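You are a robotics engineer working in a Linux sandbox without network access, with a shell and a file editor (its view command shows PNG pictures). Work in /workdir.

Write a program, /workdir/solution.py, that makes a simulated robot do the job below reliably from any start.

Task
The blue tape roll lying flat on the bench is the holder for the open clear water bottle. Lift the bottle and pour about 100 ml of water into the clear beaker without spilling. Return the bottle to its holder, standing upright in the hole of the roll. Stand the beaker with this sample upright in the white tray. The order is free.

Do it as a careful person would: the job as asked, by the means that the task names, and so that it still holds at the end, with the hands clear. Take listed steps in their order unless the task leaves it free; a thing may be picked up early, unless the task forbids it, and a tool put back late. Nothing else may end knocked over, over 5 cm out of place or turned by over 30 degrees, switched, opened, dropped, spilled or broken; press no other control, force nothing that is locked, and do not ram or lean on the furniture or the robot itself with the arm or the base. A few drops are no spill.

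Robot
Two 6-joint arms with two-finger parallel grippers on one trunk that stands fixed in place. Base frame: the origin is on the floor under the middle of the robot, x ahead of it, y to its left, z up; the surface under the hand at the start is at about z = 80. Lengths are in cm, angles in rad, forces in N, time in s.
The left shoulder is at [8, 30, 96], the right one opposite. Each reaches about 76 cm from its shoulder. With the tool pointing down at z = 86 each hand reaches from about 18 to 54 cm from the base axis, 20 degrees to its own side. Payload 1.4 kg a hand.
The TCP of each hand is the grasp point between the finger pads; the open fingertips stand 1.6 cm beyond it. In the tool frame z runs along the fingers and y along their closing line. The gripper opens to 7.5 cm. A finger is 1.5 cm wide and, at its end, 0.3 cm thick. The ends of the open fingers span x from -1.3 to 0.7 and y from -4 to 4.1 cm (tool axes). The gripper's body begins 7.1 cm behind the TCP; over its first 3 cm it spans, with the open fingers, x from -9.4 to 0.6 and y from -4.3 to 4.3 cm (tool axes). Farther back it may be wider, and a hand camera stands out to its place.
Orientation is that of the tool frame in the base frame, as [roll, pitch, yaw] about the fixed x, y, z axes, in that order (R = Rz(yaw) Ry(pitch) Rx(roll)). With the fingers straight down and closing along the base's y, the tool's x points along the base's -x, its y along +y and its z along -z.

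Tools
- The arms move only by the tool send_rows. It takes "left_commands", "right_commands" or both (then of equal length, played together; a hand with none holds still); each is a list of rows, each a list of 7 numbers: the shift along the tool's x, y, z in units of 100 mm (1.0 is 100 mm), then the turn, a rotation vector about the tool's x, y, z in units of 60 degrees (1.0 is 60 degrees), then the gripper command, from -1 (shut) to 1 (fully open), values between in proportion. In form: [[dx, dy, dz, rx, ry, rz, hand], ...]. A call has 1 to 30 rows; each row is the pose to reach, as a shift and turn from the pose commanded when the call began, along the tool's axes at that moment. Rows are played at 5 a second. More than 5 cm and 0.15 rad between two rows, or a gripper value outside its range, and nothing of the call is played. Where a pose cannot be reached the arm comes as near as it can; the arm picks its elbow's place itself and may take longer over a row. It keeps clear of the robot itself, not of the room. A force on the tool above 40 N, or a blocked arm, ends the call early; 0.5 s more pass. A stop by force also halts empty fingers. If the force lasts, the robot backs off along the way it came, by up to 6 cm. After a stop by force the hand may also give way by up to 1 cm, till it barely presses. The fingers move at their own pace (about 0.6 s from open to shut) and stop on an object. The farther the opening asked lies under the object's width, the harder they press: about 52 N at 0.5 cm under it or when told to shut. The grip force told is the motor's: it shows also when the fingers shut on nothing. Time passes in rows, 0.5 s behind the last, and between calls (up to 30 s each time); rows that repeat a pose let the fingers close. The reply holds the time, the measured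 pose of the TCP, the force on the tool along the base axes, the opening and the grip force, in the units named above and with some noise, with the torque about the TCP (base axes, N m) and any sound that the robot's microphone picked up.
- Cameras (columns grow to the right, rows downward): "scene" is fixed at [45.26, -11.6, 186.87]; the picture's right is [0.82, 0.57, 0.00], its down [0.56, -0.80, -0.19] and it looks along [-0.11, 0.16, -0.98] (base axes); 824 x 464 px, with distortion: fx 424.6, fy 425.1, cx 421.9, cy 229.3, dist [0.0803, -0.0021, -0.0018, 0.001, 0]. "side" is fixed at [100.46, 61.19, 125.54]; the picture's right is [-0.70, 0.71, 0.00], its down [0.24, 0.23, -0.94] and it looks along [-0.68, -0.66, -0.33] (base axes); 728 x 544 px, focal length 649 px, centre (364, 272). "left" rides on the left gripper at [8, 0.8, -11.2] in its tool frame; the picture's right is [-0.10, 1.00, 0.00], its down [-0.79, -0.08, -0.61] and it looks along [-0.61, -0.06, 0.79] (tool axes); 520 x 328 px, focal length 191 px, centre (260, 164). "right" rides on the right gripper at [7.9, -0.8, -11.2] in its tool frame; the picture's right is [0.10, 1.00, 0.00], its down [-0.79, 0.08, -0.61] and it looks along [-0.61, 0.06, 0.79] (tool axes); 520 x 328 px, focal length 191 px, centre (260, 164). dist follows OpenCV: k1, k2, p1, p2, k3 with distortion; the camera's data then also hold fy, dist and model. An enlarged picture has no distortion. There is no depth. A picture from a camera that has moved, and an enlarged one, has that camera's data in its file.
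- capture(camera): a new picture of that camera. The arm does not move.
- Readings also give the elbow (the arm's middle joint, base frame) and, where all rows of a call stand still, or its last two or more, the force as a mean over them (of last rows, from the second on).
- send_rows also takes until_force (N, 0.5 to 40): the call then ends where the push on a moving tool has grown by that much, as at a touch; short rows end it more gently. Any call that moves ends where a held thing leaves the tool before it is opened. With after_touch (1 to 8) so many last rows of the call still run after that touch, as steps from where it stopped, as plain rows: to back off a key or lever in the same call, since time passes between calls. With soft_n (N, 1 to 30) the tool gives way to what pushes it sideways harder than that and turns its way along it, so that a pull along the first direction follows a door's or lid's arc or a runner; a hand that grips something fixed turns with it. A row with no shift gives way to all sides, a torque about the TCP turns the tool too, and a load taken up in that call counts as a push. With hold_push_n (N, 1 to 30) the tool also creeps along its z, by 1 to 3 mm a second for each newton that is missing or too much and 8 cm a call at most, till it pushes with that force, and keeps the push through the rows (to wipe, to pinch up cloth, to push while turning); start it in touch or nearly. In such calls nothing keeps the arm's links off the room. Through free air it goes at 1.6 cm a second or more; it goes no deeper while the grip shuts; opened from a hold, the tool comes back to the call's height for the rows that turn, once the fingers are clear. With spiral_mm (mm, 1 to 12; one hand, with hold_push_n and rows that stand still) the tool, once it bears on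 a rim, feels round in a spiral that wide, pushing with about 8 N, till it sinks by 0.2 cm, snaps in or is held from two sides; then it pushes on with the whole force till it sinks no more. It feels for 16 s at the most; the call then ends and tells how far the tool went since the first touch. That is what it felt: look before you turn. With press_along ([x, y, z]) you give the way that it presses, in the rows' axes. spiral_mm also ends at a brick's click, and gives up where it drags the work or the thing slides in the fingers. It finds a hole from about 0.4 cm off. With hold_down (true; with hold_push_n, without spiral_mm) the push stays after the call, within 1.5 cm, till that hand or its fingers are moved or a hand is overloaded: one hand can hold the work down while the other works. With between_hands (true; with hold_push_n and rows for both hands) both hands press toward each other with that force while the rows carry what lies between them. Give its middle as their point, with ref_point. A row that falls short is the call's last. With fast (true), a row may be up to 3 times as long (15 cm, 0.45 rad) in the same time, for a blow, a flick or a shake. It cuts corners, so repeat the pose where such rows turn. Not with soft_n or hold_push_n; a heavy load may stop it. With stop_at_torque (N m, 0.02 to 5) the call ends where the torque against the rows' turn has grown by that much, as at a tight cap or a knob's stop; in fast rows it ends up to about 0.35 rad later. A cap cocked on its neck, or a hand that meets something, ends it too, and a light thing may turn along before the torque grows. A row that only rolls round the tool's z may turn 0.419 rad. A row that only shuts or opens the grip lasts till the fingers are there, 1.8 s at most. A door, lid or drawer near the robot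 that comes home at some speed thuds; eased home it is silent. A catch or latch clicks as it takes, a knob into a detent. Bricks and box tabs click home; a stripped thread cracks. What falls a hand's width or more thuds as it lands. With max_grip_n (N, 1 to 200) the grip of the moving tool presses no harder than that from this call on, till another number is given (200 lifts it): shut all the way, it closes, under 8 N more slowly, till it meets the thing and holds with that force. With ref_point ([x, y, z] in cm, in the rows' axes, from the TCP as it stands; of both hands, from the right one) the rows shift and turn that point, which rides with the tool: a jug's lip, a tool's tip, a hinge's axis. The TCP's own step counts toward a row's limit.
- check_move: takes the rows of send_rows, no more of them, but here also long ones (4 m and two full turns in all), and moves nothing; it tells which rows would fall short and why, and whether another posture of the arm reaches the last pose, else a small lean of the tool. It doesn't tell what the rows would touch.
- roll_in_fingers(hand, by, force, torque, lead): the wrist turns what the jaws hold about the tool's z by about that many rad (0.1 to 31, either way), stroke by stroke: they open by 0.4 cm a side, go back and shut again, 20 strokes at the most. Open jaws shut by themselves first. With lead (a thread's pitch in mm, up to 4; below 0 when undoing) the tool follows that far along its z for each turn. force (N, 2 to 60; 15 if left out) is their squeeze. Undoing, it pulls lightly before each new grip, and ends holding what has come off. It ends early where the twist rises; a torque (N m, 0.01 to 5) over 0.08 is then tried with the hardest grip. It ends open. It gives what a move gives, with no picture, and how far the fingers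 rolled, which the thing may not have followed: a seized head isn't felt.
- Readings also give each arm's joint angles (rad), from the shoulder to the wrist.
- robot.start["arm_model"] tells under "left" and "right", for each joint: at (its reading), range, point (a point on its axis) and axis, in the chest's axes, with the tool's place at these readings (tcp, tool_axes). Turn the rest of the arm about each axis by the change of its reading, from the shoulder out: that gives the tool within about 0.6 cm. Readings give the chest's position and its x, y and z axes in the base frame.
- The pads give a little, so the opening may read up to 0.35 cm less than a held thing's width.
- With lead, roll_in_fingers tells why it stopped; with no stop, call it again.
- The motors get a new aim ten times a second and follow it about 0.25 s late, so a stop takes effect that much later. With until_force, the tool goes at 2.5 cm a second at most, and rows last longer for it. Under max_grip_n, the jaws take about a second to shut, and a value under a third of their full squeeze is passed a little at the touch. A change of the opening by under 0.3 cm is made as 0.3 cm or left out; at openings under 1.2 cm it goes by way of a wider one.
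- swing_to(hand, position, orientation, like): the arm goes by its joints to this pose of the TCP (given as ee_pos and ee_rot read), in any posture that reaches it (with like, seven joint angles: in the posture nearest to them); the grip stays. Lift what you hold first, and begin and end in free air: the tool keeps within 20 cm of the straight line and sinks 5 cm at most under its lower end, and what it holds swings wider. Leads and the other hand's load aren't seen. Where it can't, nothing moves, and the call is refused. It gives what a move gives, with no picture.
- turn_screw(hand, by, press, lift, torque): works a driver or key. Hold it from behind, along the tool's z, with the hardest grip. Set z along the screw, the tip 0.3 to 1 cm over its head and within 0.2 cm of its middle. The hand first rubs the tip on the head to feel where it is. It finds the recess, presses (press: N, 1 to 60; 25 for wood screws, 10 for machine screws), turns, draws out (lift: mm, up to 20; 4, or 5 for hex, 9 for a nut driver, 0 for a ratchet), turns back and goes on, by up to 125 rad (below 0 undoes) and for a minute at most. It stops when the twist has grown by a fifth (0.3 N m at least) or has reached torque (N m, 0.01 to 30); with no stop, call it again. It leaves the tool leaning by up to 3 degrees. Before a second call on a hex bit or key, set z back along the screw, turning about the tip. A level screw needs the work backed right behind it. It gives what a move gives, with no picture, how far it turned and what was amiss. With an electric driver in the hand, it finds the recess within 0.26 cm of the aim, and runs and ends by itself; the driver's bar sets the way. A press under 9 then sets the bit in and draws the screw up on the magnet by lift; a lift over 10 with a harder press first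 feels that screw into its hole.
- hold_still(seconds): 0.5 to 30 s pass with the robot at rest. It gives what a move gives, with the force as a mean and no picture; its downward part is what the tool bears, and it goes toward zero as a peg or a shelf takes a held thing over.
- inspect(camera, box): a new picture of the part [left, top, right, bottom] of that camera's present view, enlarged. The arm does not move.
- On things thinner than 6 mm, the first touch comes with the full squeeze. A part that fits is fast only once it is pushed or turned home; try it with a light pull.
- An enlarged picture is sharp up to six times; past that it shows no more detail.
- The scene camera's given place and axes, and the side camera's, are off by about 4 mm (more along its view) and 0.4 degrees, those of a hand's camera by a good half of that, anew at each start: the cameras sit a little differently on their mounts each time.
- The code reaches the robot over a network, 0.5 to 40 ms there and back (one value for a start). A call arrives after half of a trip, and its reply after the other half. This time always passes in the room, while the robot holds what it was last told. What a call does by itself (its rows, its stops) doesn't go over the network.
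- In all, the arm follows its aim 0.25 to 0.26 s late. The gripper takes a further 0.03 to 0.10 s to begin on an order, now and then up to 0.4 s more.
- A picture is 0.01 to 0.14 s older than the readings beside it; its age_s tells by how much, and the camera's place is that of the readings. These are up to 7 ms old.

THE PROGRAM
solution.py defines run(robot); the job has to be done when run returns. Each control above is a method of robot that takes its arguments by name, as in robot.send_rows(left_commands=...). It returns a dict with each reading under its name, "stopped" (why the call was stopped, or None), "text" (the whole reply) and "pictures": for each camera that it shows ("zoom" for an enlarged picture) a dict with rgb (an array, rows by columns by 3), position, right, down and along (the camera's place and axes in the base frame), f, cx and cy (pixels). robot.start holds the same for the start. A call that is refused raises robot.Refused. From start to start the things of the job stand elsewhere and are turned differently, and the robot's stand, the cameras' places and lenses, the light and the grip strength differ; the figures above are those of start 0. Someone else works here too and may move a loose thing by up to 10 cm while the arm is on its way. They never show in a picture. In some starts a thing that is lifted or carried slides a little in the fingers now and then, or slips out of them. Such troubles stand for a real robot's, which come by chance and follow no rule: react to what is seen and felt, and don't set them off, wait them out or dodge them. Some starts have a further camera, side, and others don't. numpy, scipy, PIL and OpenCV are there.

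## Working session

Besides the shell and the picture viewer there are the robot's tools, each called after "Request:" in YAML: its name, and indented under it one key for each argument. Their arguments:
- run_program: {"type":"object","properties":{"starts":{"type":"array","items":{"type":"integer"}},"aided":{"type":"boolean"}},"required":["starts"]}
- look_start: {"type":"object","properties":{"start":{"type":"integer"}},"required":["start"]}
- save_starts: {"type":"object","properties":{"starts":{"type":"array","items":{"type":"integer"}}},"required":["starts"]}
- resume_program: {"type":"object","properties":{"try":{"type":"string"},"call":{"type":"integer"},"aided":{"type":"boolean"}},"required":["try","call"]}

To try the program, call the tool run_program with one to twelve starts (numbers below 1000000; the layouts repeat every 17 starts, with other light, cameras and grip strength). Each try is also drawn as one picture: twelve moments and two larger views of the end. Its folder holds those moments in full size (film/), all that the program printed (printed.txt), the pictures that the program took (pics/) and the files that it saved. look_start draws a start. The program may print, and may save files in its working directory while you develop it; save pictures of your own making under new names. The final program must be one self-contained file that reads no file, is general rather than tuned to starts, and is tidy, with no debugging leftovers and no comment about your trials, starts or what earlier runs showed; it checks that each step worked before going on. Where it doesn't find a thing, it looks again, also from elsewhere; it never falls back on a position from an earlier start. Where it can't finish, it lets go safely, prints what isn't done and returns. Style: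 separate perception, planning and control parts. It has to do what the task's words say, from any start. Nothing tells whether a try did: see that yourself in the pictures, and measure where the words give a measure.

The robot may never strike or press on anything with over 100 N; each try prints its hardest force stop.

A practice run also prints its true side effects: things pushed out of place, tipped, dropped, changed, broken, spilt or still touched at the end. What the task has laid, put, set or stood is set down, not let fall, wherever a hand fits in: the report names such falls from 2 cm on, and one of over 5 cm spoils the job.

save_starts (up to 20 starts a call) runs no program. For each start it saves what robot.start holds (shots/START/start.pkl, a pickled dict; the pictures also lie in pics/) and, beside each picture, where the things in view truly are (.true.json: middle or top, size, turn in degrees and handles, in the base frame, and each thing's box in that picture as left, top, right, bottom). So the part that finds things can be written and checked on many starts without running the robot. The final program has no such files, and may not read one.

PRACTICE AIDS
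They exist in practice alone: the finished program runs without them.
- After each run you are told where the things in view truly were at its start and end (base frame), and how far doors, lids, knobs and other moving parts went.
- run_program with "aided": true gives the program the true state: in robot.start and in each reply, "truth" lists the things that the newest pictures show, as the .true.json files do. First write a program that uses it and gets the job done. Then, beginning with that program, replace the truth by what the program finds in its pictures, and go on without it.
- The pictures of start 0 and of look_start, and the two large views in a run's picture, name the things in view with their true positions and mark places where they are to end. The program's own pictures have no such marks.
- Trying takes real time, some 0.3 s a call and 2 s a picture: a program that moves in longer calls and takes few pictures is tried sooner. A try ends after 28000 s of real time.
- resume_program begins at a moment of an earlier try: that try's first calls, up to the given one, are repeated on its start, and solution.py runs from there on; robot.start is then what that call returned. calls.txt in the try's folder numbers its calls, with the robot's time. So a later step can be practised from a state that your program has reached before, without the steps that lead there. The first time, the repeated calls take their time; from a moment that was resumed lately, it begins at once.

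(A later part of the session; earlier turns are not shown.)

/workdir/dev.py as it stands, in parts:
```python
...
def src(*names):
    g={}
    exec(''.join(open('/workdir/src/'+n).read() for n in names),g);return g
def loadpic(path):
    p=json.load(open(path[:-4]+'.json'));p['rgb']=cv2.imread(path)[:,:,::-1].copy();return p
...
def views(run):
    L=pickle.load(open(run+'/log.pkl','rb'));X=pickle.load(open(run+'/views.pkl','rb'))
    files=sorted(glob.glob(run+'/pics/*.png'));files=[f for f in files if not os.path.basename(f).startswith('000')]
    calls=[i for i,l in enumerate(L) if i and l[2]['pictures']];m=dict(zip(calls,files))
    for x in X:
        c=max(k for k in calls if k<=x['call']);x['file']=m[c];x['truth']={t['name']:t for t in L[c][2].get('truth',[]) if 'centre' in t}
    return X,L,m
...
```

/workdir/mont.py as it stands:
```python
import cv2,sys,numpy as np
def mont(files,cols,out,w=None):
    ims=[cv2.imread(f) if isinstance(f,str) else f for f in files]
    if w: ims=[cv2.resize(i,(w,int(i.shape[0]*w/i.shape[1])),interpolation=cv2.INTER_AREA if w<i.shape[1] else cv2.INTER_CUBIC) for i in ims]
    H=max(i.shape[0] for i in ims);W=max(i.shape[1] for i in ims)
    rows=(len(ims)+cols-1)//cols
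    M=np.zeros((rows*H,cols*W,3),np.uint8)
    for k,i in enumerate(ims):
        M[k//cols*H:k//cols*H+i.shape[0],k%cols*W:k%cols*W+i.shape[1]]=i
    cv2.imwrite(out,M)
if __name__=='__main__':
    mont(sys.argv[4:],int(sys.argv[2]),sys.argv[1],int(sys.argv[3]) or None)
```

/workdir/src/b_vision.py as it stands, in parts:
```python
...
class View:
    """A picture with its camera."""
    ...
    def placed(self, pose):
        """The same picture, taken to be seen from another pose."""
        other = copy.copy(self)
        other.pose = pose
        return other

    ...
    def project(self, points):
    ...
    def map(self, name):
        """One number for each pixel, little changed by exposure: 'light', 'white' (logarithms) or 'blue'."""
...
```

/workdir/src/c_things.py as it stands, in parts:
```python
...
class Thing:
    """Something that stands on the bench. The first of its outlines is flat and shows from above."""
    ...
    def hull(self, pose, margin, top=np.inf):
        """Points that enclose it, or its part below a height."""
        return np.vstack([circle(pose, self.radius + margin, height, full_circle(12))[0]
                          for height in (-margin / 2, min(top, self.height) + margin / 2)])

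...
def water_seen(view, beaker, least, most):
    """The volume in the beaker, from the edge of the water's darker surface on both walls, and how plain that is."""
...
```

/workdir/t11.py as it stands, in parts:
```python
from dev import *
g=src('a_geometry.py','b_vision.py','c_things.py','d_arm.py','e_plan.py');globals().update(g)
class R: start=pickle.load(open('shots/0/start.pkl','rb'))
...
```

Request:
run_program:
  starts: [1,3,8,12]
  aided: true

```text
start 1: the program ran to its end; ended at 169 s after 124 calls; force stops 0; side effects: none; picture: runs/014_start1/film.png
truly, at the start (base frame, cm): rinse water bottle middle [58.0, -19.0, 88.4], turned 90.0 degrees; lab beaker middle [44.9, 0.1, 84.7], turned 67.0 degrees; masking tape middle [58.5, -19.0, 81.2], turned 90.0 degrees; weighing tray top [52.4, 28.9, 80.4], turned 69.0 degrees; weighing tray middle [52.4, 28.9, 81.7], turned 69.0 degrees; lid middle [55.0, -32.0, 80.8], turned 90.0 degrees; reset button middle [70.5, 20.5, 86.0], slid to -0.0 (shut 0.0, open 0.4); mode dial middle [73.0, 28.0, 86.4], turned to 0.0 degrees (shut 0.0, open 120.0); rework tray middle [72.0, -30.0, 81.1], turned 90.0 degrees; tester power switch middle [73.0, 34.8, 86.4], turned to 60.0 degrees (shut 0.0, open 60.0); empty-socket board middle [72.0, -24.0, 81.0], turned 90.0 degrees; empty-socket board middle [72.0, -36.0, 81.0], turned 88.0 degrees; start button middle [70.5, 14.7, 86.0], slid to -0.0 (shut 0.0, open 0.4); print button middle [75.8, 45.7, 89.0], slid to -0.0 (shut 0.0, open 0.4); emergency stop button middle [77.0, 15.5, 87.8], slid to 0.0 (shut 0.0, open 0.8); plug-in relay middle [73.5, -9.5, 81.0], turned 90.0 degrees
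truly, at the end (base frame, cm): rinse water bottle middle [58.5, -19.0, 88.4], turned 90.0 degrees; lab beaker middle [51.8, 28.8, 85.1], turned 128.0 degrees; masking tape middle [58.5, -19.0, 81.2], turned 90.0 degrees; weighing tray top [52.4, 28.9, 80.4], turned 69.0 degrees; weighing tray middle [52.4, 28.9, 81.7], turned 69.0 degrees; lid middle [55.0, -32.0, 80.8], turned 90.0 degrees
truly, parts that move: reset button slides from 0 (shut) to 4 (open) mm: -0 at the start, -0 to -0 on the way, -0 at the end; mode dial turns from 0 (shut) to 120 (open) degrees: 0 at the start, 0 to 0 on the way, 0 at the end; tester power switch turns from 0 (shut) to 60 (open) degrees: 60 at the start, 60 to 60 on the way, 60 at the end; start button slides from 0 (shut) to 4 (open) mm: -0 at the start, -0 to -0 on the way, -0 at the end; print button slides from 0 (shut) to 4 (open) mm: -0 at the start, -0 to -0 on the way, -0 at the end; emergency stop button slides from 0 (shut) to 8 (open) mm: 0 at the start, 0 to 0 on the way, 0 at the end; printer switch turns from 0 (shut) to 60 (open) degrees: 60 at the start, 60 to 60 on the way, 60 at the end; bench scale tare button slides from 0 (shut) to 2 (open) mm: -0 at the start, -0 to -0 on the way, -0 at the end
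Done, with 102 ml in the beaker.

start 3: the program ran to its end; ended at 169 s after 130 calls; force stops 0; side effects: none; picture: runs/014_start3/film.png
truly, at the start (base frame, cm): rinse water bottle middle [58.0, -19.0, 88.4], turned 90.0 degrees; lab beaker middle [50.8, -6.0, 84.7], turned -173.0 degrees; masking tape middle [58.5, -19.0, 81.2], turned 90.0 degrees; weighing tray top [52.6, 25.1, 80.4], turned -32.0 degrees; weighing tray middle [52.6, 25.1, 81.7], turned -32.0 degrees; lid middle [55.0, -32.0, 80.8], turned 90.0 degrees; reset button middle [70.5, 20.5, 86.0], slid to -0.0 (shut 0.0, open 0.4); rework tray middle [72.0, -30.0, 81.1], turned 90.0 degrees; mode dial middle [73.0, 28.0, 86.4], turned to 0.0 degrees (shut 0.0, open 120.0); empty-socket board middle [72.0, -24.0, 81.0], turned 90.0 degrees; tester power switch middle [73.0, 34.8, 86.4], turned to 60.0 degrees (shut 0.0, open 60.0); empty-socket board middle [72.0, -36.0, 81.0], turned 88.0 degrees; start button middle [70.5, 14.7, 86.0], slid to -0.0 (shut 0.0, open 0.4); print button middle [75.8, 45.7, 89.0], slid to -0.0 (shut 0.0, open 0.4); emergency stop button middle [77.0, 15.5, 87.8], slid to 0.0 (shut 0.0, open 0.8); plug-in relay middle [73.5, -9.5, 81.0], turned 90.0 degrees
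truly, at the end (base frame, cm): rinse water bottle middle [58.5, -18.9, 88.4], turned 89.0 degrees; lab beaker middle [52.4, 25.5, 85.1], turned -141.0 degrees; masking tape middle [58.5, -19.0, 81.2], turned 90.0 degrees; weighing tray top [52.6, 25.1, 80.4], turned -32.0 degrees; lid middle [55.0, -32.0, 80.8], turned 90.0 degrees; weighing tray middle [52.6, 25.1, 81.7], turned -32.0 degrees
truly, parts that move: reset button slides from 0 (shut) to 4 (open) mm: -0 at the start, -0 to -0 on the way, -0 at the end; mode dial turns from 0 (shut) to 120 (open) degrees: 0 at the start, 0 to 0 on the way, 0 at the end; tester power switch turns from 0 (shut) to 60 (open) degrees: 60 at the start, 60 to 60 on the way, 60 at the end; start button slides from 0 (shut) to 4 (open) mm: -0 at the start, -0 to -0 on the way, -0 at the end; print button slides from 0 (shut) to 4 (open) mm: -0 at the start, -0 to -0 on the way, -0 at the end; emergency stop button slides from 0 (shut) to 8 (open) mm: 0 at the start, 0 to 0 on the way, 0 at the end; printer switch turns from 0 (shut) to 60 (open) degrees: 60 at the start, 60 to 60 on the way, 60 at the end; outer clamp bar turns from 0 (shut) to 88 (open) degrees: 0 at the start, 0 to 0 on the way, 0 at the end
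Done, with 105 ml in the beaker.

start 8: the program ran to its end; ended at 336 s after 242 calls; force stops 0; side effects: none; picture: runs/014_start8/film.png
truly, at the start (base frame, cm): rinse water bottle middle [43.0, -14.0, 88.4], turned 90.0 degrees; lab beaker middle [41.3, 8.0, 84.7], turned -144.0 degrees; masking tape middle [43.5, -14.0, 81.2], turned 90.0 degrees; weighing tray top [43.9, 21.1, 80.4], turned 0.0 degrees; lid middle [40.0, -27.0, 80.8], turned 90.0 degrees; weighing tray middle [43.9, 21.1, 81.7], turned 0.0 degrees; reset button middle [55.5, 25.5, 86.0], slid to -0.0 (shut 0.0, open 0.4); mode dial middle [58.0, 33.0, 86.4], turned to 0.0 degrees (shut 0.0, open 120.0); start button middle [55.5, 19.7, 86.0], slid to -0.0 (shut 0.0, open 0.4); empty-socket board middle [57.0, -31.0, 81.0], turned 88.0 degrees; rework tray middle [57.0, -25.0, 81.1], turned 90.0 degrees; tester power switch middle [58.0, 39.8, 86.4], turned to 60.0 degrees (shut 0.0, open 60.0); empty-socket board middle [57.0, -19.0, 81.0], turned 90.0 degrees; emergency stop button middle [62.0, 20.5, 87.8], slid to 0.0 (shut 0.0, open 0.8); print button middle [60.8, 50.7, 89.0], slid to -0.0 (shut 0.0, open 0.4); pass tray middle [57.0, -54.0, 81.1], turned 90.0 degrees
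truly, at the end (base frame, cm): rinse water bottle middle [43.4, -14.0, 88.4], turned 91.0 degrees; lab beaker middle [43.8, 21.3, 85.1], turned -140.0 degrees; masking tape middle [43.3, -14.1, 81.2], turned 90.0 degrees; weighing tray top [43.9, 21.1, 80.4], turned 0.0 degrees; lid middle [40.0, -27.0, 80.8], turned 90.0 degrees; weighing tray middle [43.9, 21.1, 81.7], turned 0.0 degrees; tester power switch middle [58.0, 39.8, 86.4], turned to 60.0 degrees (shut 0.0, open 60.0); pass tray middle [57.0, -54.0, 81.1], turned 90.0 degrees; print button middle [60.8, 50.7, 89.0], slid to -0.0 (shut 0.0, open 0.4); mode dial middle [58.0, 33.0, 86.4], turned to 0.0 degrees (shut 0.0, open 120.0); printer switch middle [61.6, 56.5, 89.5], turned to 60.0 degrees (shut 0.0, open 60.0); reset button middle [55.5, 25.5, 86.0], slid to -0.0 (shut 0.0, open 0.4); bench scale tare button middle [52.4, 72.5, 81.9], slid to -0.0 (shut 0.0, open 0.2)
truly, parts that move: reset button slides from 0 (shut) to 4 (open) mm: -0 at the start, -0 to -0 on the way, -0 at the end; mode dial turns from 0 (shut) to 120 (open) degrees: 0 at the start, 0 to 0 on the way, 0 at the end; start button slides from 0 (shut) to 4 (open) mm: -0 at the start, -0 to -0 on the way, -0 at the end; tester power switch turns from 0 (shut) to 60 (open) degrees: 60 at the start, 60 to 60 on the way, 60 at the end; emergency stop button slides from 0 (shut) to 8 (open) mm: 0 at the start, 0 to 0 on the way, 0 at the end; print button slides from 0 (shut) to 4 (open) mm: -0 at the start, -0 to -0 on the way, -0 at the end; printer switch turns from 0 (shut) to 60 (open) degrees: 60 at the start, 60 to 60 on the way, 60 at the end; outer clamp bar turns from 0 (shut) to 88 (open) degrees: 0 at the start, 0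 to 0 on the way, 0 at the end
Trouble: the beaker is no longer under the bottle
Done, with 96 ml in the beaker.

start 12: the program ran to its end; ended at 160 s after 129 calls; force stops 0; side effects: none; picture: runs/014_start12/film.png
truly, at the start (base frame, cm): rinse water bottle middle [48.0, -19.0, 88.4], turned 90.0 degrees; lab beaker middle [52.6, 6.7, 84.7], turned 20.0 degrees; masking tape middle [48.5, -19.0, 81.2], turned 90.0 degrees; weighing tray top [35.9, 19.8, 80.4], turned 11.0 degrees; lid middle [45.0, -32.0, 80.8], turned 90.0 degrees; weighing tray middle [35.9, 19.8, 81.7], turned 11.0 degrees; reset button middle [60.5, 20.5, 86.0], slid to -0.0 (shut 0.0, open 0.4); mode dial middle [63.0, 28.0, 86.4], turned to 0.0 degrees (shut 0.0, open 120.0); rework tray middle [62.0, -30.0, 81.1], turned 90.0 degrees; tester power switch middle [63.0, 34.8, 86.4], turned to 60.0 degrees (shut 0.0, open 60.0); empty-socket board middle [62.0, -24.0, 81.0], turned 90.0 degrees; empty-socket board middle [62.0, -36.0, 81.0], turned 88.0 degrees; start button middle [60.5, 14.7, 86.0], slid to -0.0 (shut 0.0, open 0.4); print button middle [65.8, 45.7, 89.0], slid to -0.0 (shut 0.0, open 0.4); emergency stop button middle [67.0, 15.5, 87.8], slid to 0.0 (shut 0.0, open 0.8); plug-in relay middle [63.5, -9.5, 81.0], turned 90.0 degrees
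truly, at the end (base frame, cm): rinse water bottle middle [48.5, -19.0, 88.4], turned 89.0 degrees; lab beaker middle [35.5, 19.6, 85.1], turned 6.0 degrees; masking tape middle [48.2, -19.1, 81.2], turned 90.0 degrees; weighing tray top [35.9, 19.8, 80.4], turned 11.0 degrees; lid middle [45.0, -32.0, 80.8], turned 90.0 degrees; weighing tray middle [35.9, 19.8, 81.7], turned 11.0 degrees; tester power switch middle [63.0, 34.8, 86.4], turned to 60.0 degrees (shut 0.0, open 60.0); empty-socket board middle [62.0, -36.0, 81.0], turned 88.0 degrees; mode dial middle [63.0, 28.0, 86.4], turned to 0.0 degrees (shut 0.0, open 120.0); rework tray middle [62.0, -30.0, 81.1], turned 90.0 degrees; print button middle [65.8, 45.7, 89.0], slid to -0.0 (shut 0.0, open 0.4); reset button middle [60.5, 20.5, 86.0], slid to -0.0 (shut 0.0, open 0.4); empty-socket board middle [62.0, -24.0, 81.0], turned 90.0 degrees; printer switch middle [66.6, 51.5, 89.5], turned to 60.0 degrees (shut 0.0, open 60.0)
truly, parts that move: reset button slides from 0 (shut) to 4 (open) mm: -0 at the start, -0 to -0 on the way, -0 at the end; mode dial turns from 0 (shut) to 120 (open) degrees: 0 at the start, 0 to 0 on the way, 0 at the end; tester power switch turns from 0 (shut) to 60 (open) degrees: 60 at the start, 60 to 60 on the way, 60 at the end; start button slides from 0 (shut) to 4 (open) mm: -0 at the start, -0 to -0 on the way, -0 at the end; print button slides from 0 (shut) to 4 (open) mm: -0 at the start, -0 to -0 on the way, -0 at the end; emergency stop button slides from 0 (shut) to 8 (open) mm: 0 at the start, 0 to 0 on the way, 0 at the end; printer switch turns from 0 (shut) to 60 (open) degrees: 60 at the start, 60 to 60 on the way, 60 at the end; outer clamp bar turns from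 0 (shut) to 88 (open) degrees: 0 at the start, 0 to 0 on the way, 0 at the end
Done, with 92 ml in the beaker.
```

```bash
cd /workdir; cp final.py v/good1.py; for s in 1 3 12; do echo == $s; grep -v '\] scene\|cal right\|\[0\.  ' runs/014_start$s/trace.txt | cut -c1-170; done
```

```text
== 1
[7] WORK ['the sample is not poured', 'the beaker is not in the tray'] t 10.4
[10] cal left beaker True [0.91 0.95 0.88] reach 7.76 [-0.08  0.32  0.06  3.48  1.57 -0.63] [ 0.4   0.7  -0.12] d [0.73 0.14 0.6 ]
[13] cal left beaker True [0.56 0.73 0.94] reach 2.25 [-0.07  0.35 -0.12  4.17  1.46 -0.47] [ 0.67  0.41 -0.87] d [ 0.22 -0.26 -0.07]
[14] cal left beaker True [0.58 0.79 0.84] reach 0.83 [-0.07  0.4  -0.24  4.39  1.43 -0.61] [ 0.73  0.37 -0.85] d [ 0.09 -0.03  0.06]
[14] yaw right 12.09 off 0.0
[28] grip right -1 6.51 32.6
[31] hold bottle [0.93 0.95] [-0.03  0.06  0.02] [-0.03  0.09  0.08] W 2.74 open 6.51 vs[+0.11 +0.31 +0.02] tilt 0.1/0
[59] pour t 82.1 [-0.12  0.32 -0.74] [39.4   0.76] 39.4 W 2.28 vs[+0.30 -0.06 +0.46] tilt 88.0/88
[61] pour t 85.3 [-0.1   0.25 -0.75] [68.61  0.58] 68.61 W 2.0 vs[+0.28 -0.00 +0.42] tilt 90.2/90
[63] pour t 88.5 [-0.07  0.2  -0.75] [91.15  0.68] 91.15 W 1.78 vs[+0.26 -0.01 +0.40] tilt 91.5/91
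[65] pour t 91.6 [-0.06  0.21 -0.76] [102.83   0.63] 102.83 W 1.66 vs[+0.33 -0.02 +0.49] tilt 91.8/92
[67] pour t 97.4 [ 0.45  0.28 -0.47] [102.     0.97] 102.0 W 1.67 vs[+0.18 -0.27 +0.25] tilt 56.0/56
[69] yaw right 11.89 off 0.0
[72] hold bottle [0.79 0.84] [-0.    0.01  0.03] [ 0.06  0.16 -0.14] W 1.67 open 6.51 vs[+0.10 +0.21 -0.02] tilt 0.0/0
[75] hold bottle [0.96 0.92] [ 0.01  0.   -0.05] [ 0.03 -0.51 -0.06] W 1.67 open 6.51 vs[+0.10 +0.06 -0.13] tilt 0.5/0
[80] release right [ 58.6  -18.84  79.85] open 6.51 t 113.4
[81] grip right 1 7.5 0.0
[84] spout 246.0 246.0
[84] yaw left -62.1 off -25.0
[87] cal left beaker True [0.72 0.93 0.81] reach 1.6 [-0.18  0.24 -0.1   4.23  0.21 -3.72] [ 0.61  0.39 -0.81] d [ 0.6   0.65 -0.01]
[90] cal left beaker True [0.58 0.86 0.72] reach 1.42 [-0.2   0.28  0.13  3.82 -0.11 -3.69] [ 0.67  0.36 -1.01] d [-0.11  0.1   0.03]
[93] cal left beaker True [0.42 0.77 0.53] reach 0.83 [-0.22  0.32  0.08  3.78 -0.18 -3.83] [ 0.78  0.47 -1.08] d [ 0.11  0.06 -0.04]
[95] cal left beaker True [0.3  0.59 0.69] reach 0.74 [-0.2   0.42  0.06  3.71 -0.27 -3.86] [ 0.73  0.43 -1.18] d [-0.05 -0.07 -0.08]
[97] cal left beaker True [0.38 0.57 0.72] reach 0.69 [-0.17  0.49  0.1   3.76 -0.57 -4.04] [ 0.55  0.33 -1.27] d [-0.09 -0.07 -0.09]
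[100] grip left -1 6.96 21.6
[103] hold beaker [0.38 0.57 0.72] [ 0.18 -0.12  0.74] [ 0.7  -4.01 -0.91] W 2.04 open 6.96 vs[+0.25 -0.45 -0.34] tilt 4.4/0
[104] yaw left -1.05 off 0.0
[109] cal left tray True [0.62] reach 1.54 [-0.14  0.61 -0.01  3.41 -0.07 -4.21] [ 0.33  0.11 -1.34] d [0.11 0.18 0.  ]
[110] hold beaker [0.02 0.5  0.78] [-0.09  0.1   0.63] [ 0.5   2.18 -0.7 ] W 1.9 open 6.96 vs[+0.88 +0.17 -0.84] tilt 1.5/3
[115] release left [52.69 29.01 79.45] open 6.96 t 157.8
[116] grip left 1 7.5 0.1
== 3
[7] WORK ['the sample is not poured', 'the beaker is not in the tray'] t 10.3
[11] cal left beaker True [0.72 0.93 0.72] reach 7.92 [ 0.05 -0.26 -0.16 -0.76 -0.45 -0.19] [-0.28 -0.13  0.45] d [-0.3   0.04  0.19]
[16] cal left beaker True [0.53 0.57 0.84] reach 1.65 [ 0.08 -0.24 -0.19 -0.31 -0.26  1.04] [-0.29 -0.29  0.34] d [-0.15 -0.3  -0.05]
[17] cal left beaker True [0.53 0.54 0.75] reach 0.84 [ 0.08 -0.22 -0.24 -0.15 -0.26  1.19] [-0.24 -0.34  0.33] d [ 0.04 -0.07  0.02]
[17] yaw right 12.16 off 0.0
[33] grip right -1 6.56 39.9
[37] hold bottle [0.93 0.71] [ 0.02 -0.03  0.13] [ 0.01 -0.28 -0.05] W 2.62 open 6.56 vs[-0.05 +0.18 -0.02] tilt 0.5/0
[63] pour t 82.0 [-0.04 -0.26 -0.37] [10.18  0.36] 10.18 W 2.45 vs[+0.24 +0.26 +0.21] tilt 85.7/86
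[65] pour t 85.1 [-0.1  -0.28 -0.37] [40.23  0.58] 40.23 W 2.16 vs[+0.22 +0.28 +0.18] tilt 87.8/89
[67] pour t 88.3 [-0.17 -0.24 -0.37] [70.28  0.53] 70.28 W 1.86 vs[+0.22 +0.32 +0.15] tilt 90.0/91
[69] pour t 91.4 [-0.19 -0.2  -0.38] [91.98  0.43] 91.98 W 1.65 vs[+0.23 +0.27 +0.15] tilt 91.4/92
[71] pour t 94.4 [-0.18 -0.2  -0.39] [106.17   0.44] 106.17 W 1.51 vs[+0.23 +0.30 +0.15] tilt 91.8/93
[73] pour t 100.2 [-0.04 -0.13 -0.16] [104.5    0.71] 104.5 W 1.53 vs[+0.25 +0.05 +0.03] tilt 56.0/57
[75] yaw right 12.09 off 0.0
[77] hold bottle [0.75 0.76] [-0.01  0.02  0.06] [ 0.03  0.64 -0.08] W 1.53 open 6.53 vs[+0.12 +0.22 -0.09] tilt 0.5/0
[81] hold bottle [0.96 0.74] [ 0.01 -0.01 -0.02] [-0.03 -0.3   0.08] W 1.53 open 6.53 vs[-0.04 +0.21 -0.13] tilt 0.6/1
[85] release right [ 58.56 -18.77  79.83] open 6.53 t 114.1
[86] grip right 1 7.51 0.0
[89] spout 9.0 7.0
[89] yaw left -38.83 off 0.0
[92] cal left beaker True [0.44 0.73 0.81] reach 1.03 [ 0.12 -0.25 -0.21 -0.43 -0.28  1.66] [-0.39 -0.43  0.46] d [-0.2  -0.12  0.05]
[96] cal left beaker True [0.58 0.45 0.91] reach 1.5 [ 0.06 -0.26 -0.15 -0.47 -0.39  0.97] [-0.28 -0.25  0.62] d [0.17 0.26 0.12]
[99] cal left beaker True [0.53 0.55 0.41] reach 0.86 [ 0.02 -0.21 -0.1   0.05 -0.47  1.49] [-0.44 -0.05  0.45] d [-0.2   0.16 -0.04]
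[101] cal left beaker True [0.58 0.48 0.53] reach 0.81 [ 0.03 -0.14 -0.08  0.06 -0.49  1.82] [-0.55 -0.04  0.37] d [-0.13 -0.01 -0.07]
[104] grip left -1 6.8 26.1
[109] hold beaker [0.5  0.68 0.91] [ 0.04 -0.11  0.28] [ 0.31  0.85 -0.46] W 1.87 open 6.8 vs[+0.06 -0.03 -0.13] tilt 1.2/1
[110] yaw left -5.79 off 0.0
[115] cal left tray True [0.5] reach 1.63 [ 0.19  0.02 -0.31 -0.87 -0.01  2.2 ] [0.05 0.04 0.71] d [0.42 0.   0.12]
[116] hold beaker [0.47 0.45 0.69] [ 0.02 -0.13 -0.16] [ 0.29 -1.34 -0.37] W 1.86 open 6.8 vs[+0.43 -0.24 -0.07] tilt 2.8/2
[121] release left [52.76 25.14 80.29] open 6.8 t 157.8
[122] grip left 1 7.51 0.1
== 12
[7] WORK ['the sample is not poured', 'the beaker is not in the tray'] t 10.4
[10] cal left beaker True [0.84 0.8  0.53] reach 7.76 [-0.07  0.87  0.45  1.51  0.61 -0.38] [ 1.2  -0.1  -1.11] d [ 1.51 -0.36 -0.54]
[13] cal left beaker True [0.47 0.82 0.81] reach 2.05 [-0.12  0.93  0.4   1.69  0.11 -2.78] [ 1.04  0.24 -1.2 ] d [0.18 0.64 0.15]
[14] cal left beaker True [0.44 0.82 0.75] reach 0.84 [-0.12  0.94  0.36  1.78  0.1  -2.91] [ 1.04  0.26 -1.17] d [0.01 0.03 0.04]
[14] yaw right 13.9 off 0.0
[31] grip right -1 6.52 35.4
[36] hold bottle [1.   0.68] [-0.02  0.03  0.02] [-0.04 -0.24  0.08] W 2.55 open 6.52 vs[+0.28 -0.44 -0.10] tilt 0.8/0
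[68] pour t 82.0 [-0.25 -0.19 -0.48] [25.21  0.39] 25.21 W 2.23 vs[+0.43 -0.45 +0.48] tilt 86.1/86
[70] pour t 85.1 [-0.29 -0.15 -0.49] [42.74  0.63] 42.74 W 2.06 vs[+0.48 -0.50 +0.52] tilt 88.1/88
[72] pour t 88.2 [-0.29 -0.13 -0.49] [72.78  0.39] 72.78 W 1.77 vs[+0.47 -0.53 +0.47] tilt 90.3/90
[74] pour t 91.4 [-0.27 -0.13 -0.49] [96.16  0.43] 96.16 W 1.54 vs[+0.46 -0.52 +0.49] tilt 91.4/91
[76] pour t 96.9 [-0.08 -0.02 -0.38] [91.98  0.67] 91.98 W 1.58 vs[+0.53 -0.73 +0.38] tilt 56.1/56
[78] yaw right 13.6 off 0.0
[80] hold bottle [0.71 0.82] [-0.01  0.02 -0.04] [ 0.06  0.09 -0.15] W 1.58 open 6.51 vs[+0.28 -0.59 -0.06] tilt 0.2/0
[84] hold bottle [0.96 0.84] [ 0.01 -0.01  0.04] [-0.04 -0.05  0.09] W 1.58 open 6.51 vs[+0.38 -0.54 -0.15] tilt 0.0/0
[89] release right [ 49.09 -19.63  79.95] open 6.51 t 112.9
[90] grip right 1 7.5 0.0
[93] spout 201.0 200.0
[93] yaw left -26.69 off 0.0
[96] cal left beaker True [0.55 0.59 0.84] reach 1.05 [-0.07  0.88  0.45  1.2  -0.05 -2.39] [ 0.95 -0.03 -1.14] d [-0.15 -0.27 -0.01]
[99] cal left beaker True [0.41 0.55 0.62] reach 1.52 [-0.05  0.85  0.25  1.33  0.05 -1.88] [ 1.09 -0.17 -1.24] d [ 0.13 -0.23 -0.  ]
[102] cal left beaker True [0.45 0.61 0.44] reach 0.87 [-0.04  0.85  0.17  1.36  0.03 -1.6 ] [ 1.12 -0.25 -1.26] d [ 0.05 -0.13 -0.  ]
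[104] cal left beaker True [0.47 0.59 0.56] reach 0.79 [-0.05  0.84  0.16  1.23  0.   -1.62] [ 1.2  -0.25 -1.23] d [0.08 0.   0.02]
[106] cal left beaker True [0.41 0.59 0.62] reach 0.69 [-0.06  0.83  0.15  1.23 -0.03 -1.38] [ 1.23 -0.25 -1.22] d [ 0.01 -0.03  0.01]
[109] grip left -1 6.82 23.1
[112] hold beaker [0.22 0.79 1.  ] [0.07 0.02 0.36] [ 0.15  0.18 -0.21] W 2.06 open 6.82 vs[+0.76 -0.61 +0.10] tilt 0.2/0
[113] yaw left -39.72 off -20.0
[117] cal left tray True [0.61] reach 1.84 [ 0.03  0.64  0.48  1.64  1.02 -0.35] [ 1.19 -0.42 -1.31] d [-0.31 -0.19 -0.2 ]
[118] hold beaker [0.3  0.61 0.94] [0.03 0.01 0.07] [-0.25 -1.44  0.33] W 1.99 open 6.82 vs[+0.84 -0.50 -0.12] tilt 0.8/1
[121] release left [36.16 19.36 80.01] open 6.82 t 149.5
[122] grip left 1 7.5 0.1
```

```bash
cd /workdir && grep  'pour\|TROUB\|WORK\|spout\|yaw\|grip' runs/014_start8/trace.txt | cut -c1-130
```

```text
[7] WORK ['the sample is not poured', 'the beaker is not in the tray'] t 10.3
[14] yaw right 23.76 off 0.0
[29] grip right -1 6.69 32.4
[42] pour t 46.0 [ 0.21 -0.38 -0.79] [0.   0.52] 0.0 W 2.34 vs[+0.10 +0.22 +0.33] tilt 55.9/57
[44] pour t 47.9 [ 0.14 -0.37 -0.84] [0.   0.59] 0.0 W 2.34 vs[+0.23 +0.18 +0.44] tilt 62.0/63
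[46] pour t 51.6 [ 0.07 -0.3  -0.92] [0.   0.55] 0.0 W 2.34 vs[+0.32 -0.03 +0.50] tilt 68.0/69
[48] pour t 54.6 [ 0.02 -0.29 -0.89] [0.   0.56] 0.0 W 2.34 vs[+0.27 +0.09 +0.42] tilt 70.4/71
[50] pour t 57.8 [-0.02 -0.26 -0.89] [0.   0.56] 0.0 W 2.34 vs[+0.23 +0.11 +0.46] tilt 72.4/73
[52] pour t 60.9 [-0.14 -0.24 -0.9 ] [0.   0.57] 0.0 W 2.34 vs[+0.26 +0.13 +0.52] tilt 74.4/75
[54] pour t 64.0 [-0.26 -0.17 -0.91] [0.   0.54] 0.0 W 2.34 vs[+0.28 +0.17 +0.56] tilt 76.8/78
[56] pour t 67.1 [-0.42 -0.07 -0.91] [0.   0.56] 0.0 W 2.34 vs[+0.40 +0.04 +0.50] tilt 78.8/80
[58] pour t 70.2 [-0.38 -0.09 -0.96] [0.   0.55] 0.0 W 2.34 vs[+0.36 +0.04 +0.52] tilt 81.2/82
[60] pour t 73.4 [-0.36 -0.21 -0.99] [0.   0.41] 0.0 W 2.34 vs[+0.20 +0.26 +0.60] tilt 83.6/84
[62] pour t 76.5 [-0.3  -0.24 -1.03] [29.38  0.43] 29.38 W 2.05 vs[+0.17 +0.24 +0.59] tilt 86.0/87
[64] pour t 79.7 [-0.27 -0.26 -1.  ] [54.42  0.63] 54.42 W 1.8 vs[+0.26 +0.22 +0.60] tilt 87.8/89
[66] TROUBLE the beaker is no longer under the bottle
[74] WORK ['the sample is not poured', 'the bottle is not in its roll', 'the beaker is not in the tray'] t 105.7
[89] pour t 124.8 [ 0.24 -0.45 -0.76] [88.64  0.71] 88.64 W 1.47 vs[+0.07 +0.20 +0.33] tilt 55.9/57
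[91] pour t 126.9 [ 0.22 -0.47 -0.81] [89.48  0.76] 89.48 W 1.46 vs[+0.09 +0.16 +0.41] tilt 61.9/63
[93] pour t 130.6 [ 0.14 -0.48 -0.87] [88.64  0.72] 88.64 W 1.47 vs[+0.21 +0.17 +0.47] tilt 67.9/69
[95] pour t 133.6 [ 0.12 -0.35 -0.87] [89.48  0.74] 89.48 W 1.46 vs[+0.26 +0.11 +0.45] tilt 68.6/70
[97] pour t 136.5 [ 0.11 -0.26 -0.86] [89.48  0.73] 89.48 W 1.46 vs[+0.23 +0.00 +0.40] tilt 68.9/70
[99] pour t 139.5 [ 0.1  -0.28 -0.89] [89.48  0.73] 89.48 W 1.46 vs[+0.33 -0.04 +0.43] tilt 69.4/70
[101] pour t 142.4 [ 0.06 -0.27 -0.88] [89.48  0.76] 89.48 W 1.46 vs[+0.28 +0.07 +0.48] tilt 69.7/71
[103] pour t 145.3 [ 0.05 -0.3  -0.9 ] [89.48  0.75] 89.48 W 1.46 vs[+0.30 +0.12 +0.45] tilt 70.2/71
[105] pour t 148.2 [ 0.09 -0.36 -0.87] [89.48  0.75] 89.48 W 1.46 vs[+0.19 +0.14 +0.48] tilt 70.7/72
[107] pour t 151.2 [ 0.11 -0.36 -0.89] [89.48  0.75] 89.48 W 1.46 vs[+0.15 +0.18 +0.44] tilt 71.6/73
[109] pour t 154.1 [ 0.04 -0.37 -0.91] [89.48  0.74] 89.48 W 1.46 vs[+0.16 +0.24 +0.46] tilt 72.1/73
[111] pour t 157.1 [ 0.01 -0.3  -0.88] [89.48  0.73] 89.48 W 1.46 vs[+0.21 +0.14 +0.51] tilt 72.9/74
[113] pour t 160.0 [-0.06 -0.25 -0.9 ] [89.48  0.75] 89.48 W 1.46 vs[+0.32 -0.03 +0.42] tilt 73.0/74
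[115] pour t 163.0 [-0.08 -0.25 -0.9 ] [88.64  0.75] 88.64 W 1.47 vs[+0.34 -0.01 +0.45] tilt 73.3/74
[117] pour t 165.9 [-0.08 -0.25 -0.9 ] [89.48  0.73] 89.48 W 1.46 vs[+0.30 +0.01 +0.48] tilt 73.7/75
[119] pour t 168.9 [-0.09 -0.26 -0.89] [89.48  0.72] 89.48 W 1.46 vs[+0.32 +0.08 +0.51] tilt 74.2/75
[121] pour t 171.8 [-0.11 -0.28 -0.88] [88.64  0.73] 88.64 W 1.47 vs[+0.30 +0.06 +0.48] tilt 74.8/76
[123] pour t 174.8 [-0.14 -0.25 -0.87] [88.64  0.74] 88.64 W 1.47 vs[+0.33 +0.07 +0.43] tilt 75.3/76
[125] pour t 177.8 [-0.19 -0.18 -0.89] [88.64  0.72] 88.64 W 1.47 vs[+0.35 +0.05 +0.51] tilt 76.0/77
[127] pour t 180.8 [-0.18 -0.23 -0.91] [89.48  0.74] 89.48 W 1.46 vs[+0.20 +0.17 +0.52] tilt 76.5/77
[129] pour t 183.7 [-0.2  -0.2  -0.89] [88.64  0.73] 88.64 W 1.47 vs[+0.23 +0.06 +0.52] tilt 77.1/78
[131] pour t 186.7 [-0.22 -0.21 -0.9 ] [88.64  0.72] 88.64 W 1.47 vs[+0.24 +0.11 +0.48] tilt 77.6/78
[133] pour t 189.6 [-0.26 -0.2  -0.88] [88.64  0.73] 88.64 W 1.47 vs[+0.29 +0.11 +0.47] tilt 78.1/79
[135] pour t 192.6 [-0.31 -0.17 -0.89] [88.64  0.72] 88.64 W 1.47 vs[+0.23 +0.11 +0.52] tilt 78.6/80
[137] pour t 195.6 [-0.32 -0.18 -0.89] [88.64  0.72] 88.64 W 1.47 vs[+0.24 +0.18 +0.50] tilt 79.4/80
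[139] pour t 198.5 [-0.4  -0.13 -0.92] [88.64  0.72] 88.64 W 1.47 vs[+0.35 +0.03 +0.54] tilt 79.8/81
[141] pour t 201.5 [-0.39 -0.12 -0.93] [88.64  0.7 ] 88.64 W 1.47 vs[+0.36 +0.01 +0.51] tilt 80.2/81
[143] pour t 204.4 [-0.4  -0.14 -0.93] [89.48  0.7 ] 89.48 W 1.46 vs[+0.33 +0.11 +0.56] tilt 81.1/82
[145] pour t 207.4 [-0.42 -0.16 -0.94] [89.48  0.7 ] 89.48 W 1.46 vs[+0.28 +0.10 +0.53] tilt 81.3/82
[147] pour t 210.4 [-0.44 -0.14 -0.93] [89.48  0.71] 89.48 W 1.46 vs[+0.32 +0.12 +0.46] tilt 81.8/83
[149] pour t 213.3 [-0.38 -0.15 -0.96] [89.48  0.71] 89.48 W 1.46 vs[+0.34 +0.07 +0.47] tilt 82.1/83
[151] pour t 216.3 [-0.31 -0.29 -0.97] [89.48  0.72] 89.48 W 1.46 vs[+0.22 +0.21 +0.53] tilt 82.6/84
[153] pour t 219.3 [-0.34 -0.26 -0.97] [88.64  0.72] 88.64 W 1.47 vs[+0.22 +0.21 +0.56] tilt 83.1/84
[155] pour t 222.2 [-0.27 -0.28 -0.94] [89.48  0.7 ] 89.48 W 1.46 vs[+0.23 +0.24 +0.47] tilt 83.9/85
[157] pour t 225.2 [-0.29 -0.28 -0.97] [89.48  0.71] 89.48 W 1.46 vs[+0.20 +0.23 +0.53] tilt 84.3/85
[159] pour t 228.1 [-0.31 -0.27 -0.98] [88.64  0.71] 88.64 W 1.47 vs[+0.23 +0.20 +0.54] tilt 84.9/86
[161] pour t 231.1 [-0.34 -0.28 -0.98] [88.64  0.73] 88.64 W 1.47 vs[+0.19 +0.19 +0.55] tilt 85.3/86
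[163] pour t 234.0 [-0.32 -0.29 -0.98] [88.64  0.72] 88.64 W 1.47 vs[+0.23 +0.23 +0.51] tilt 85.9/87
[165] pour t 237.0 [-0.32 -0.3  -0.98] [88.64  0.73] 88.64 W 1.47 vs[+0.26 +0.26 +0.54] tilt 86.1/87
[167] pour t 239.9 [-0.32 -0.31 -1.  ] [88.64  0.72] 88.64 W 1.47 vs[+0.28 +0.18 +0.54] tilt 86.9/88
[169] pour t 242.9 [-0.29 -0.33 -0.99] [88.64  0.74] 88.64 W 1.47 vs[+0.28 +0.23 +0.58] tilt 87.2/88
[171] pour t 245.9 [-0.26 -0.33 -1.02] [88.64  0.72] 88.64 W 1.47 vs[+0.21 +0.22 +0.53] tilt 88.2/89
[173] pour t 248.9 [-0.25 -0.35 -1.01] [88.64  0.71] 88.64 W 1.47 vs[+0.24 +0.27 +0.54] tilt 88.4/89
[175] pour t 251.8 [-0.24 -0.35 -1.01] [88.64  0.7 ] 88.64 W 1.47 vs[+0.26 +0.20 +0.59] tilt 88.9/90
[177] pour t 254.8 [-0.22 -0.37 -1.02] [92.82  0.73] 92.82 W 1.43 vs[+0.16 +0.27 +0.56] tilt 89.7/91
[179] pour t 257.7 [-0.22 -0.37 -1.02] [96.16  0.75] 96.16 W 1.39 vs[+0.23 +0.22 +0.57] tilt 89.7/91
[181] pour t 263.3 [ 0.16 -0.27 -0.82] [96.16  0.69] 96.16 W 1.39 vs[+0.31 -0.00 +0.40] tilt 55.7/57
[183] yaw right 23.55 off 0.0
[199] grip right 1 7.5 0.0
[202] spout 36.0 36.0
[202] yaw left -17.22 off 15.0
[221] grip left -1 6.93 21.0
[225] yaw left -13.45 off 0.0
[234] grip left 1 7.5 0.0
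```

```bash
cd /workdir && cat > t12.py <<'EOF'
from dev import *
import sys
from mont import mont
g=src('a_geometry.py','b_vision.py','c_things.py');globals().update(g)
ims=[]
for a in sys.argv[3:]:
    run,cs=a.split(':');X,L,m=views(glob.glob('runs/'+run+'*')[0])
    W=[x for x in X if x['tag']=='water']
    for c in map(int,cs.split(',')):
        x=min(W,key=lambda x:abs(x['call']-c));v=View(loadpic(m[c])).placed(x['pose'])
        px=v.project(Thing(0,0,0,0,3.6,9.5).hull(x['beaker'],.4));lo=px.min(0).astype(int);hi=px.max(0).astype(int)
        im=v.rgb[max(lo[1],0):hi[1],lo[0]:hi[0],::-1];im=cv2.resize(im,(300,450),interpolation=cv2.INTER_CUBIC)[::-1,::-1].copy()
        cv2.putText(im,f'{run[4:]}:{c} %.0f %.2f'%water_seen(v,x['beaker'],-20,200),(3,16),0,.55,(0,0,255),2);ims.append(im)
mont(ims,int(sys.argv[1]),'v/a.png',int(sys.argv[2]))
EOF
python3 t12.py 6 300 014_start8:58,60,62,64,66,181 014_start3:61,63,65,69,71,73 014_start12:66,68,70,72,74,76
```

```text
(no output)
```

View /workdir/v/a.png

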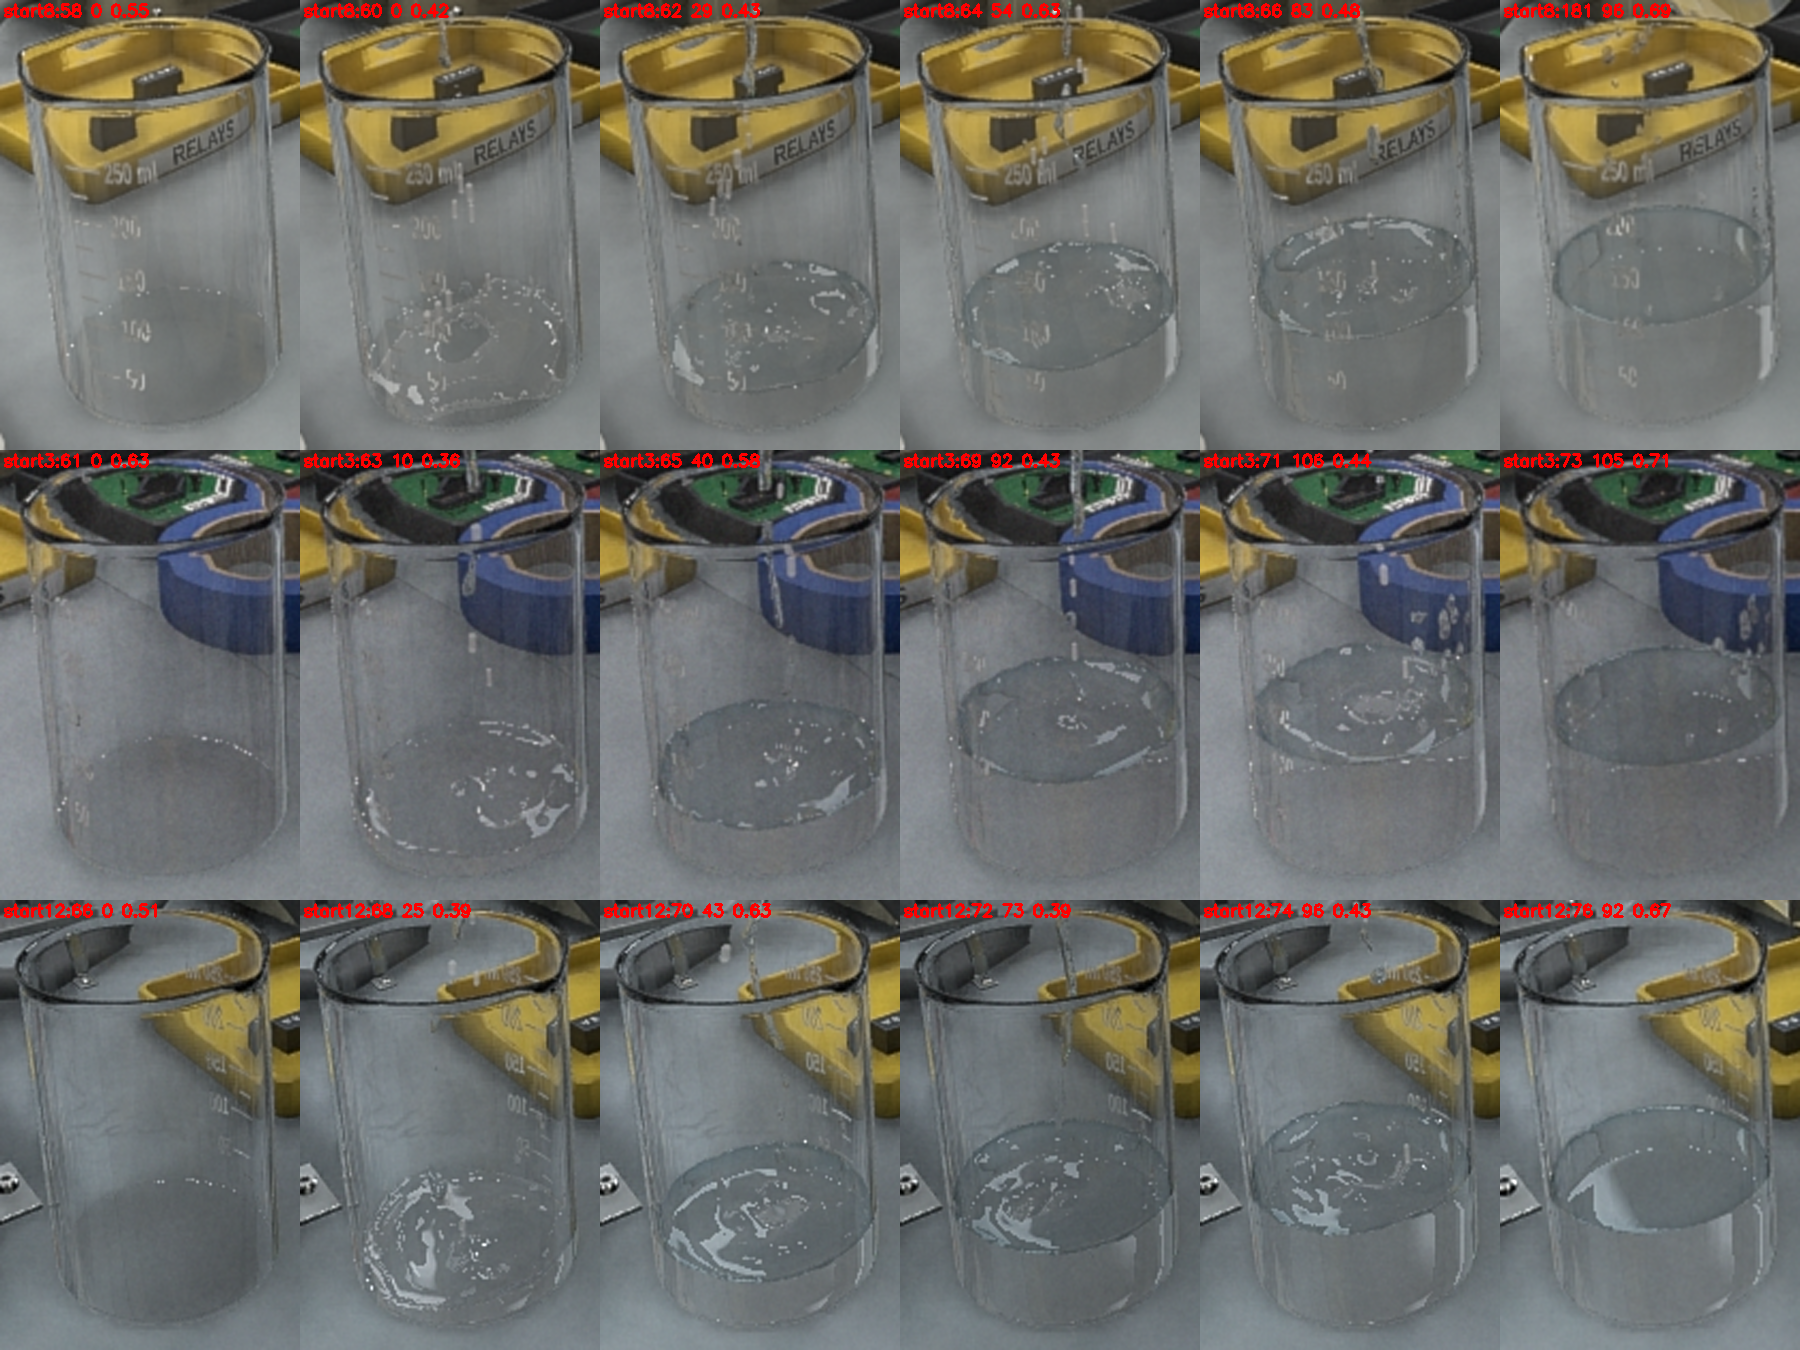

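```bash
cd /workdir && cat > t13.py <<'EOF'
from dev import *
import sys
from mont import mont
g=src('a_geometry.py','b_vision.py','c_things.py');globals().update(g)
ims=[]
for a in sys.argv[3:]:
    run,cs=a.split(':');X,L,m=views(glob.glob('runs/'+run+'*')[0])
    W=[x for x in X if x['tag']=='water']
    for c in map(int,cs.split(',')):
        x=min(W,key=lambda x:abs(x['call']-c));v=View(loadpic(m[c])).placed(x['pose'])
        px=v.project(Thing(0,0,0,0,3.6,9.5).hull(x['beaker'],.4));lo=px.min(0).astype(int);hi=px.max(0).astype(int)
        f=cv2.GaussianBlur(v.rgb.astype(np.float32),(0,0),1.0)+10
        t=np.log((f[...,1]+f[...,2])/2/f[...,0]);t=t[max(lo[1],0):hi[1],lo[0]:hi[0]]
        im=np.clip((t-np.median(t))*1000+100,0,255).astype(np.uint8);im=cv2.cvtColor(cv2.resize(im,(300,450),interpolation=cv2.INTER_CUBIC)[::-1,::-1].copy(),cv2.COLOR_GRAY2BGR)
        cv2.putText(im,f'{run[4:]}:{c}',(3,16),0,.55,(0,0,255),2);ims.append(im)
mont(ims,int(sys.argv[1]),'v/a.png',int(sys.argv[2]))
EOF
python3 t13.py 6 240 014_start8:58,60,62,64,66,181 014_start3:61,63,65,69,71,73 014_start12:66,68,70,72,74,76
```

```text
(no output)
```

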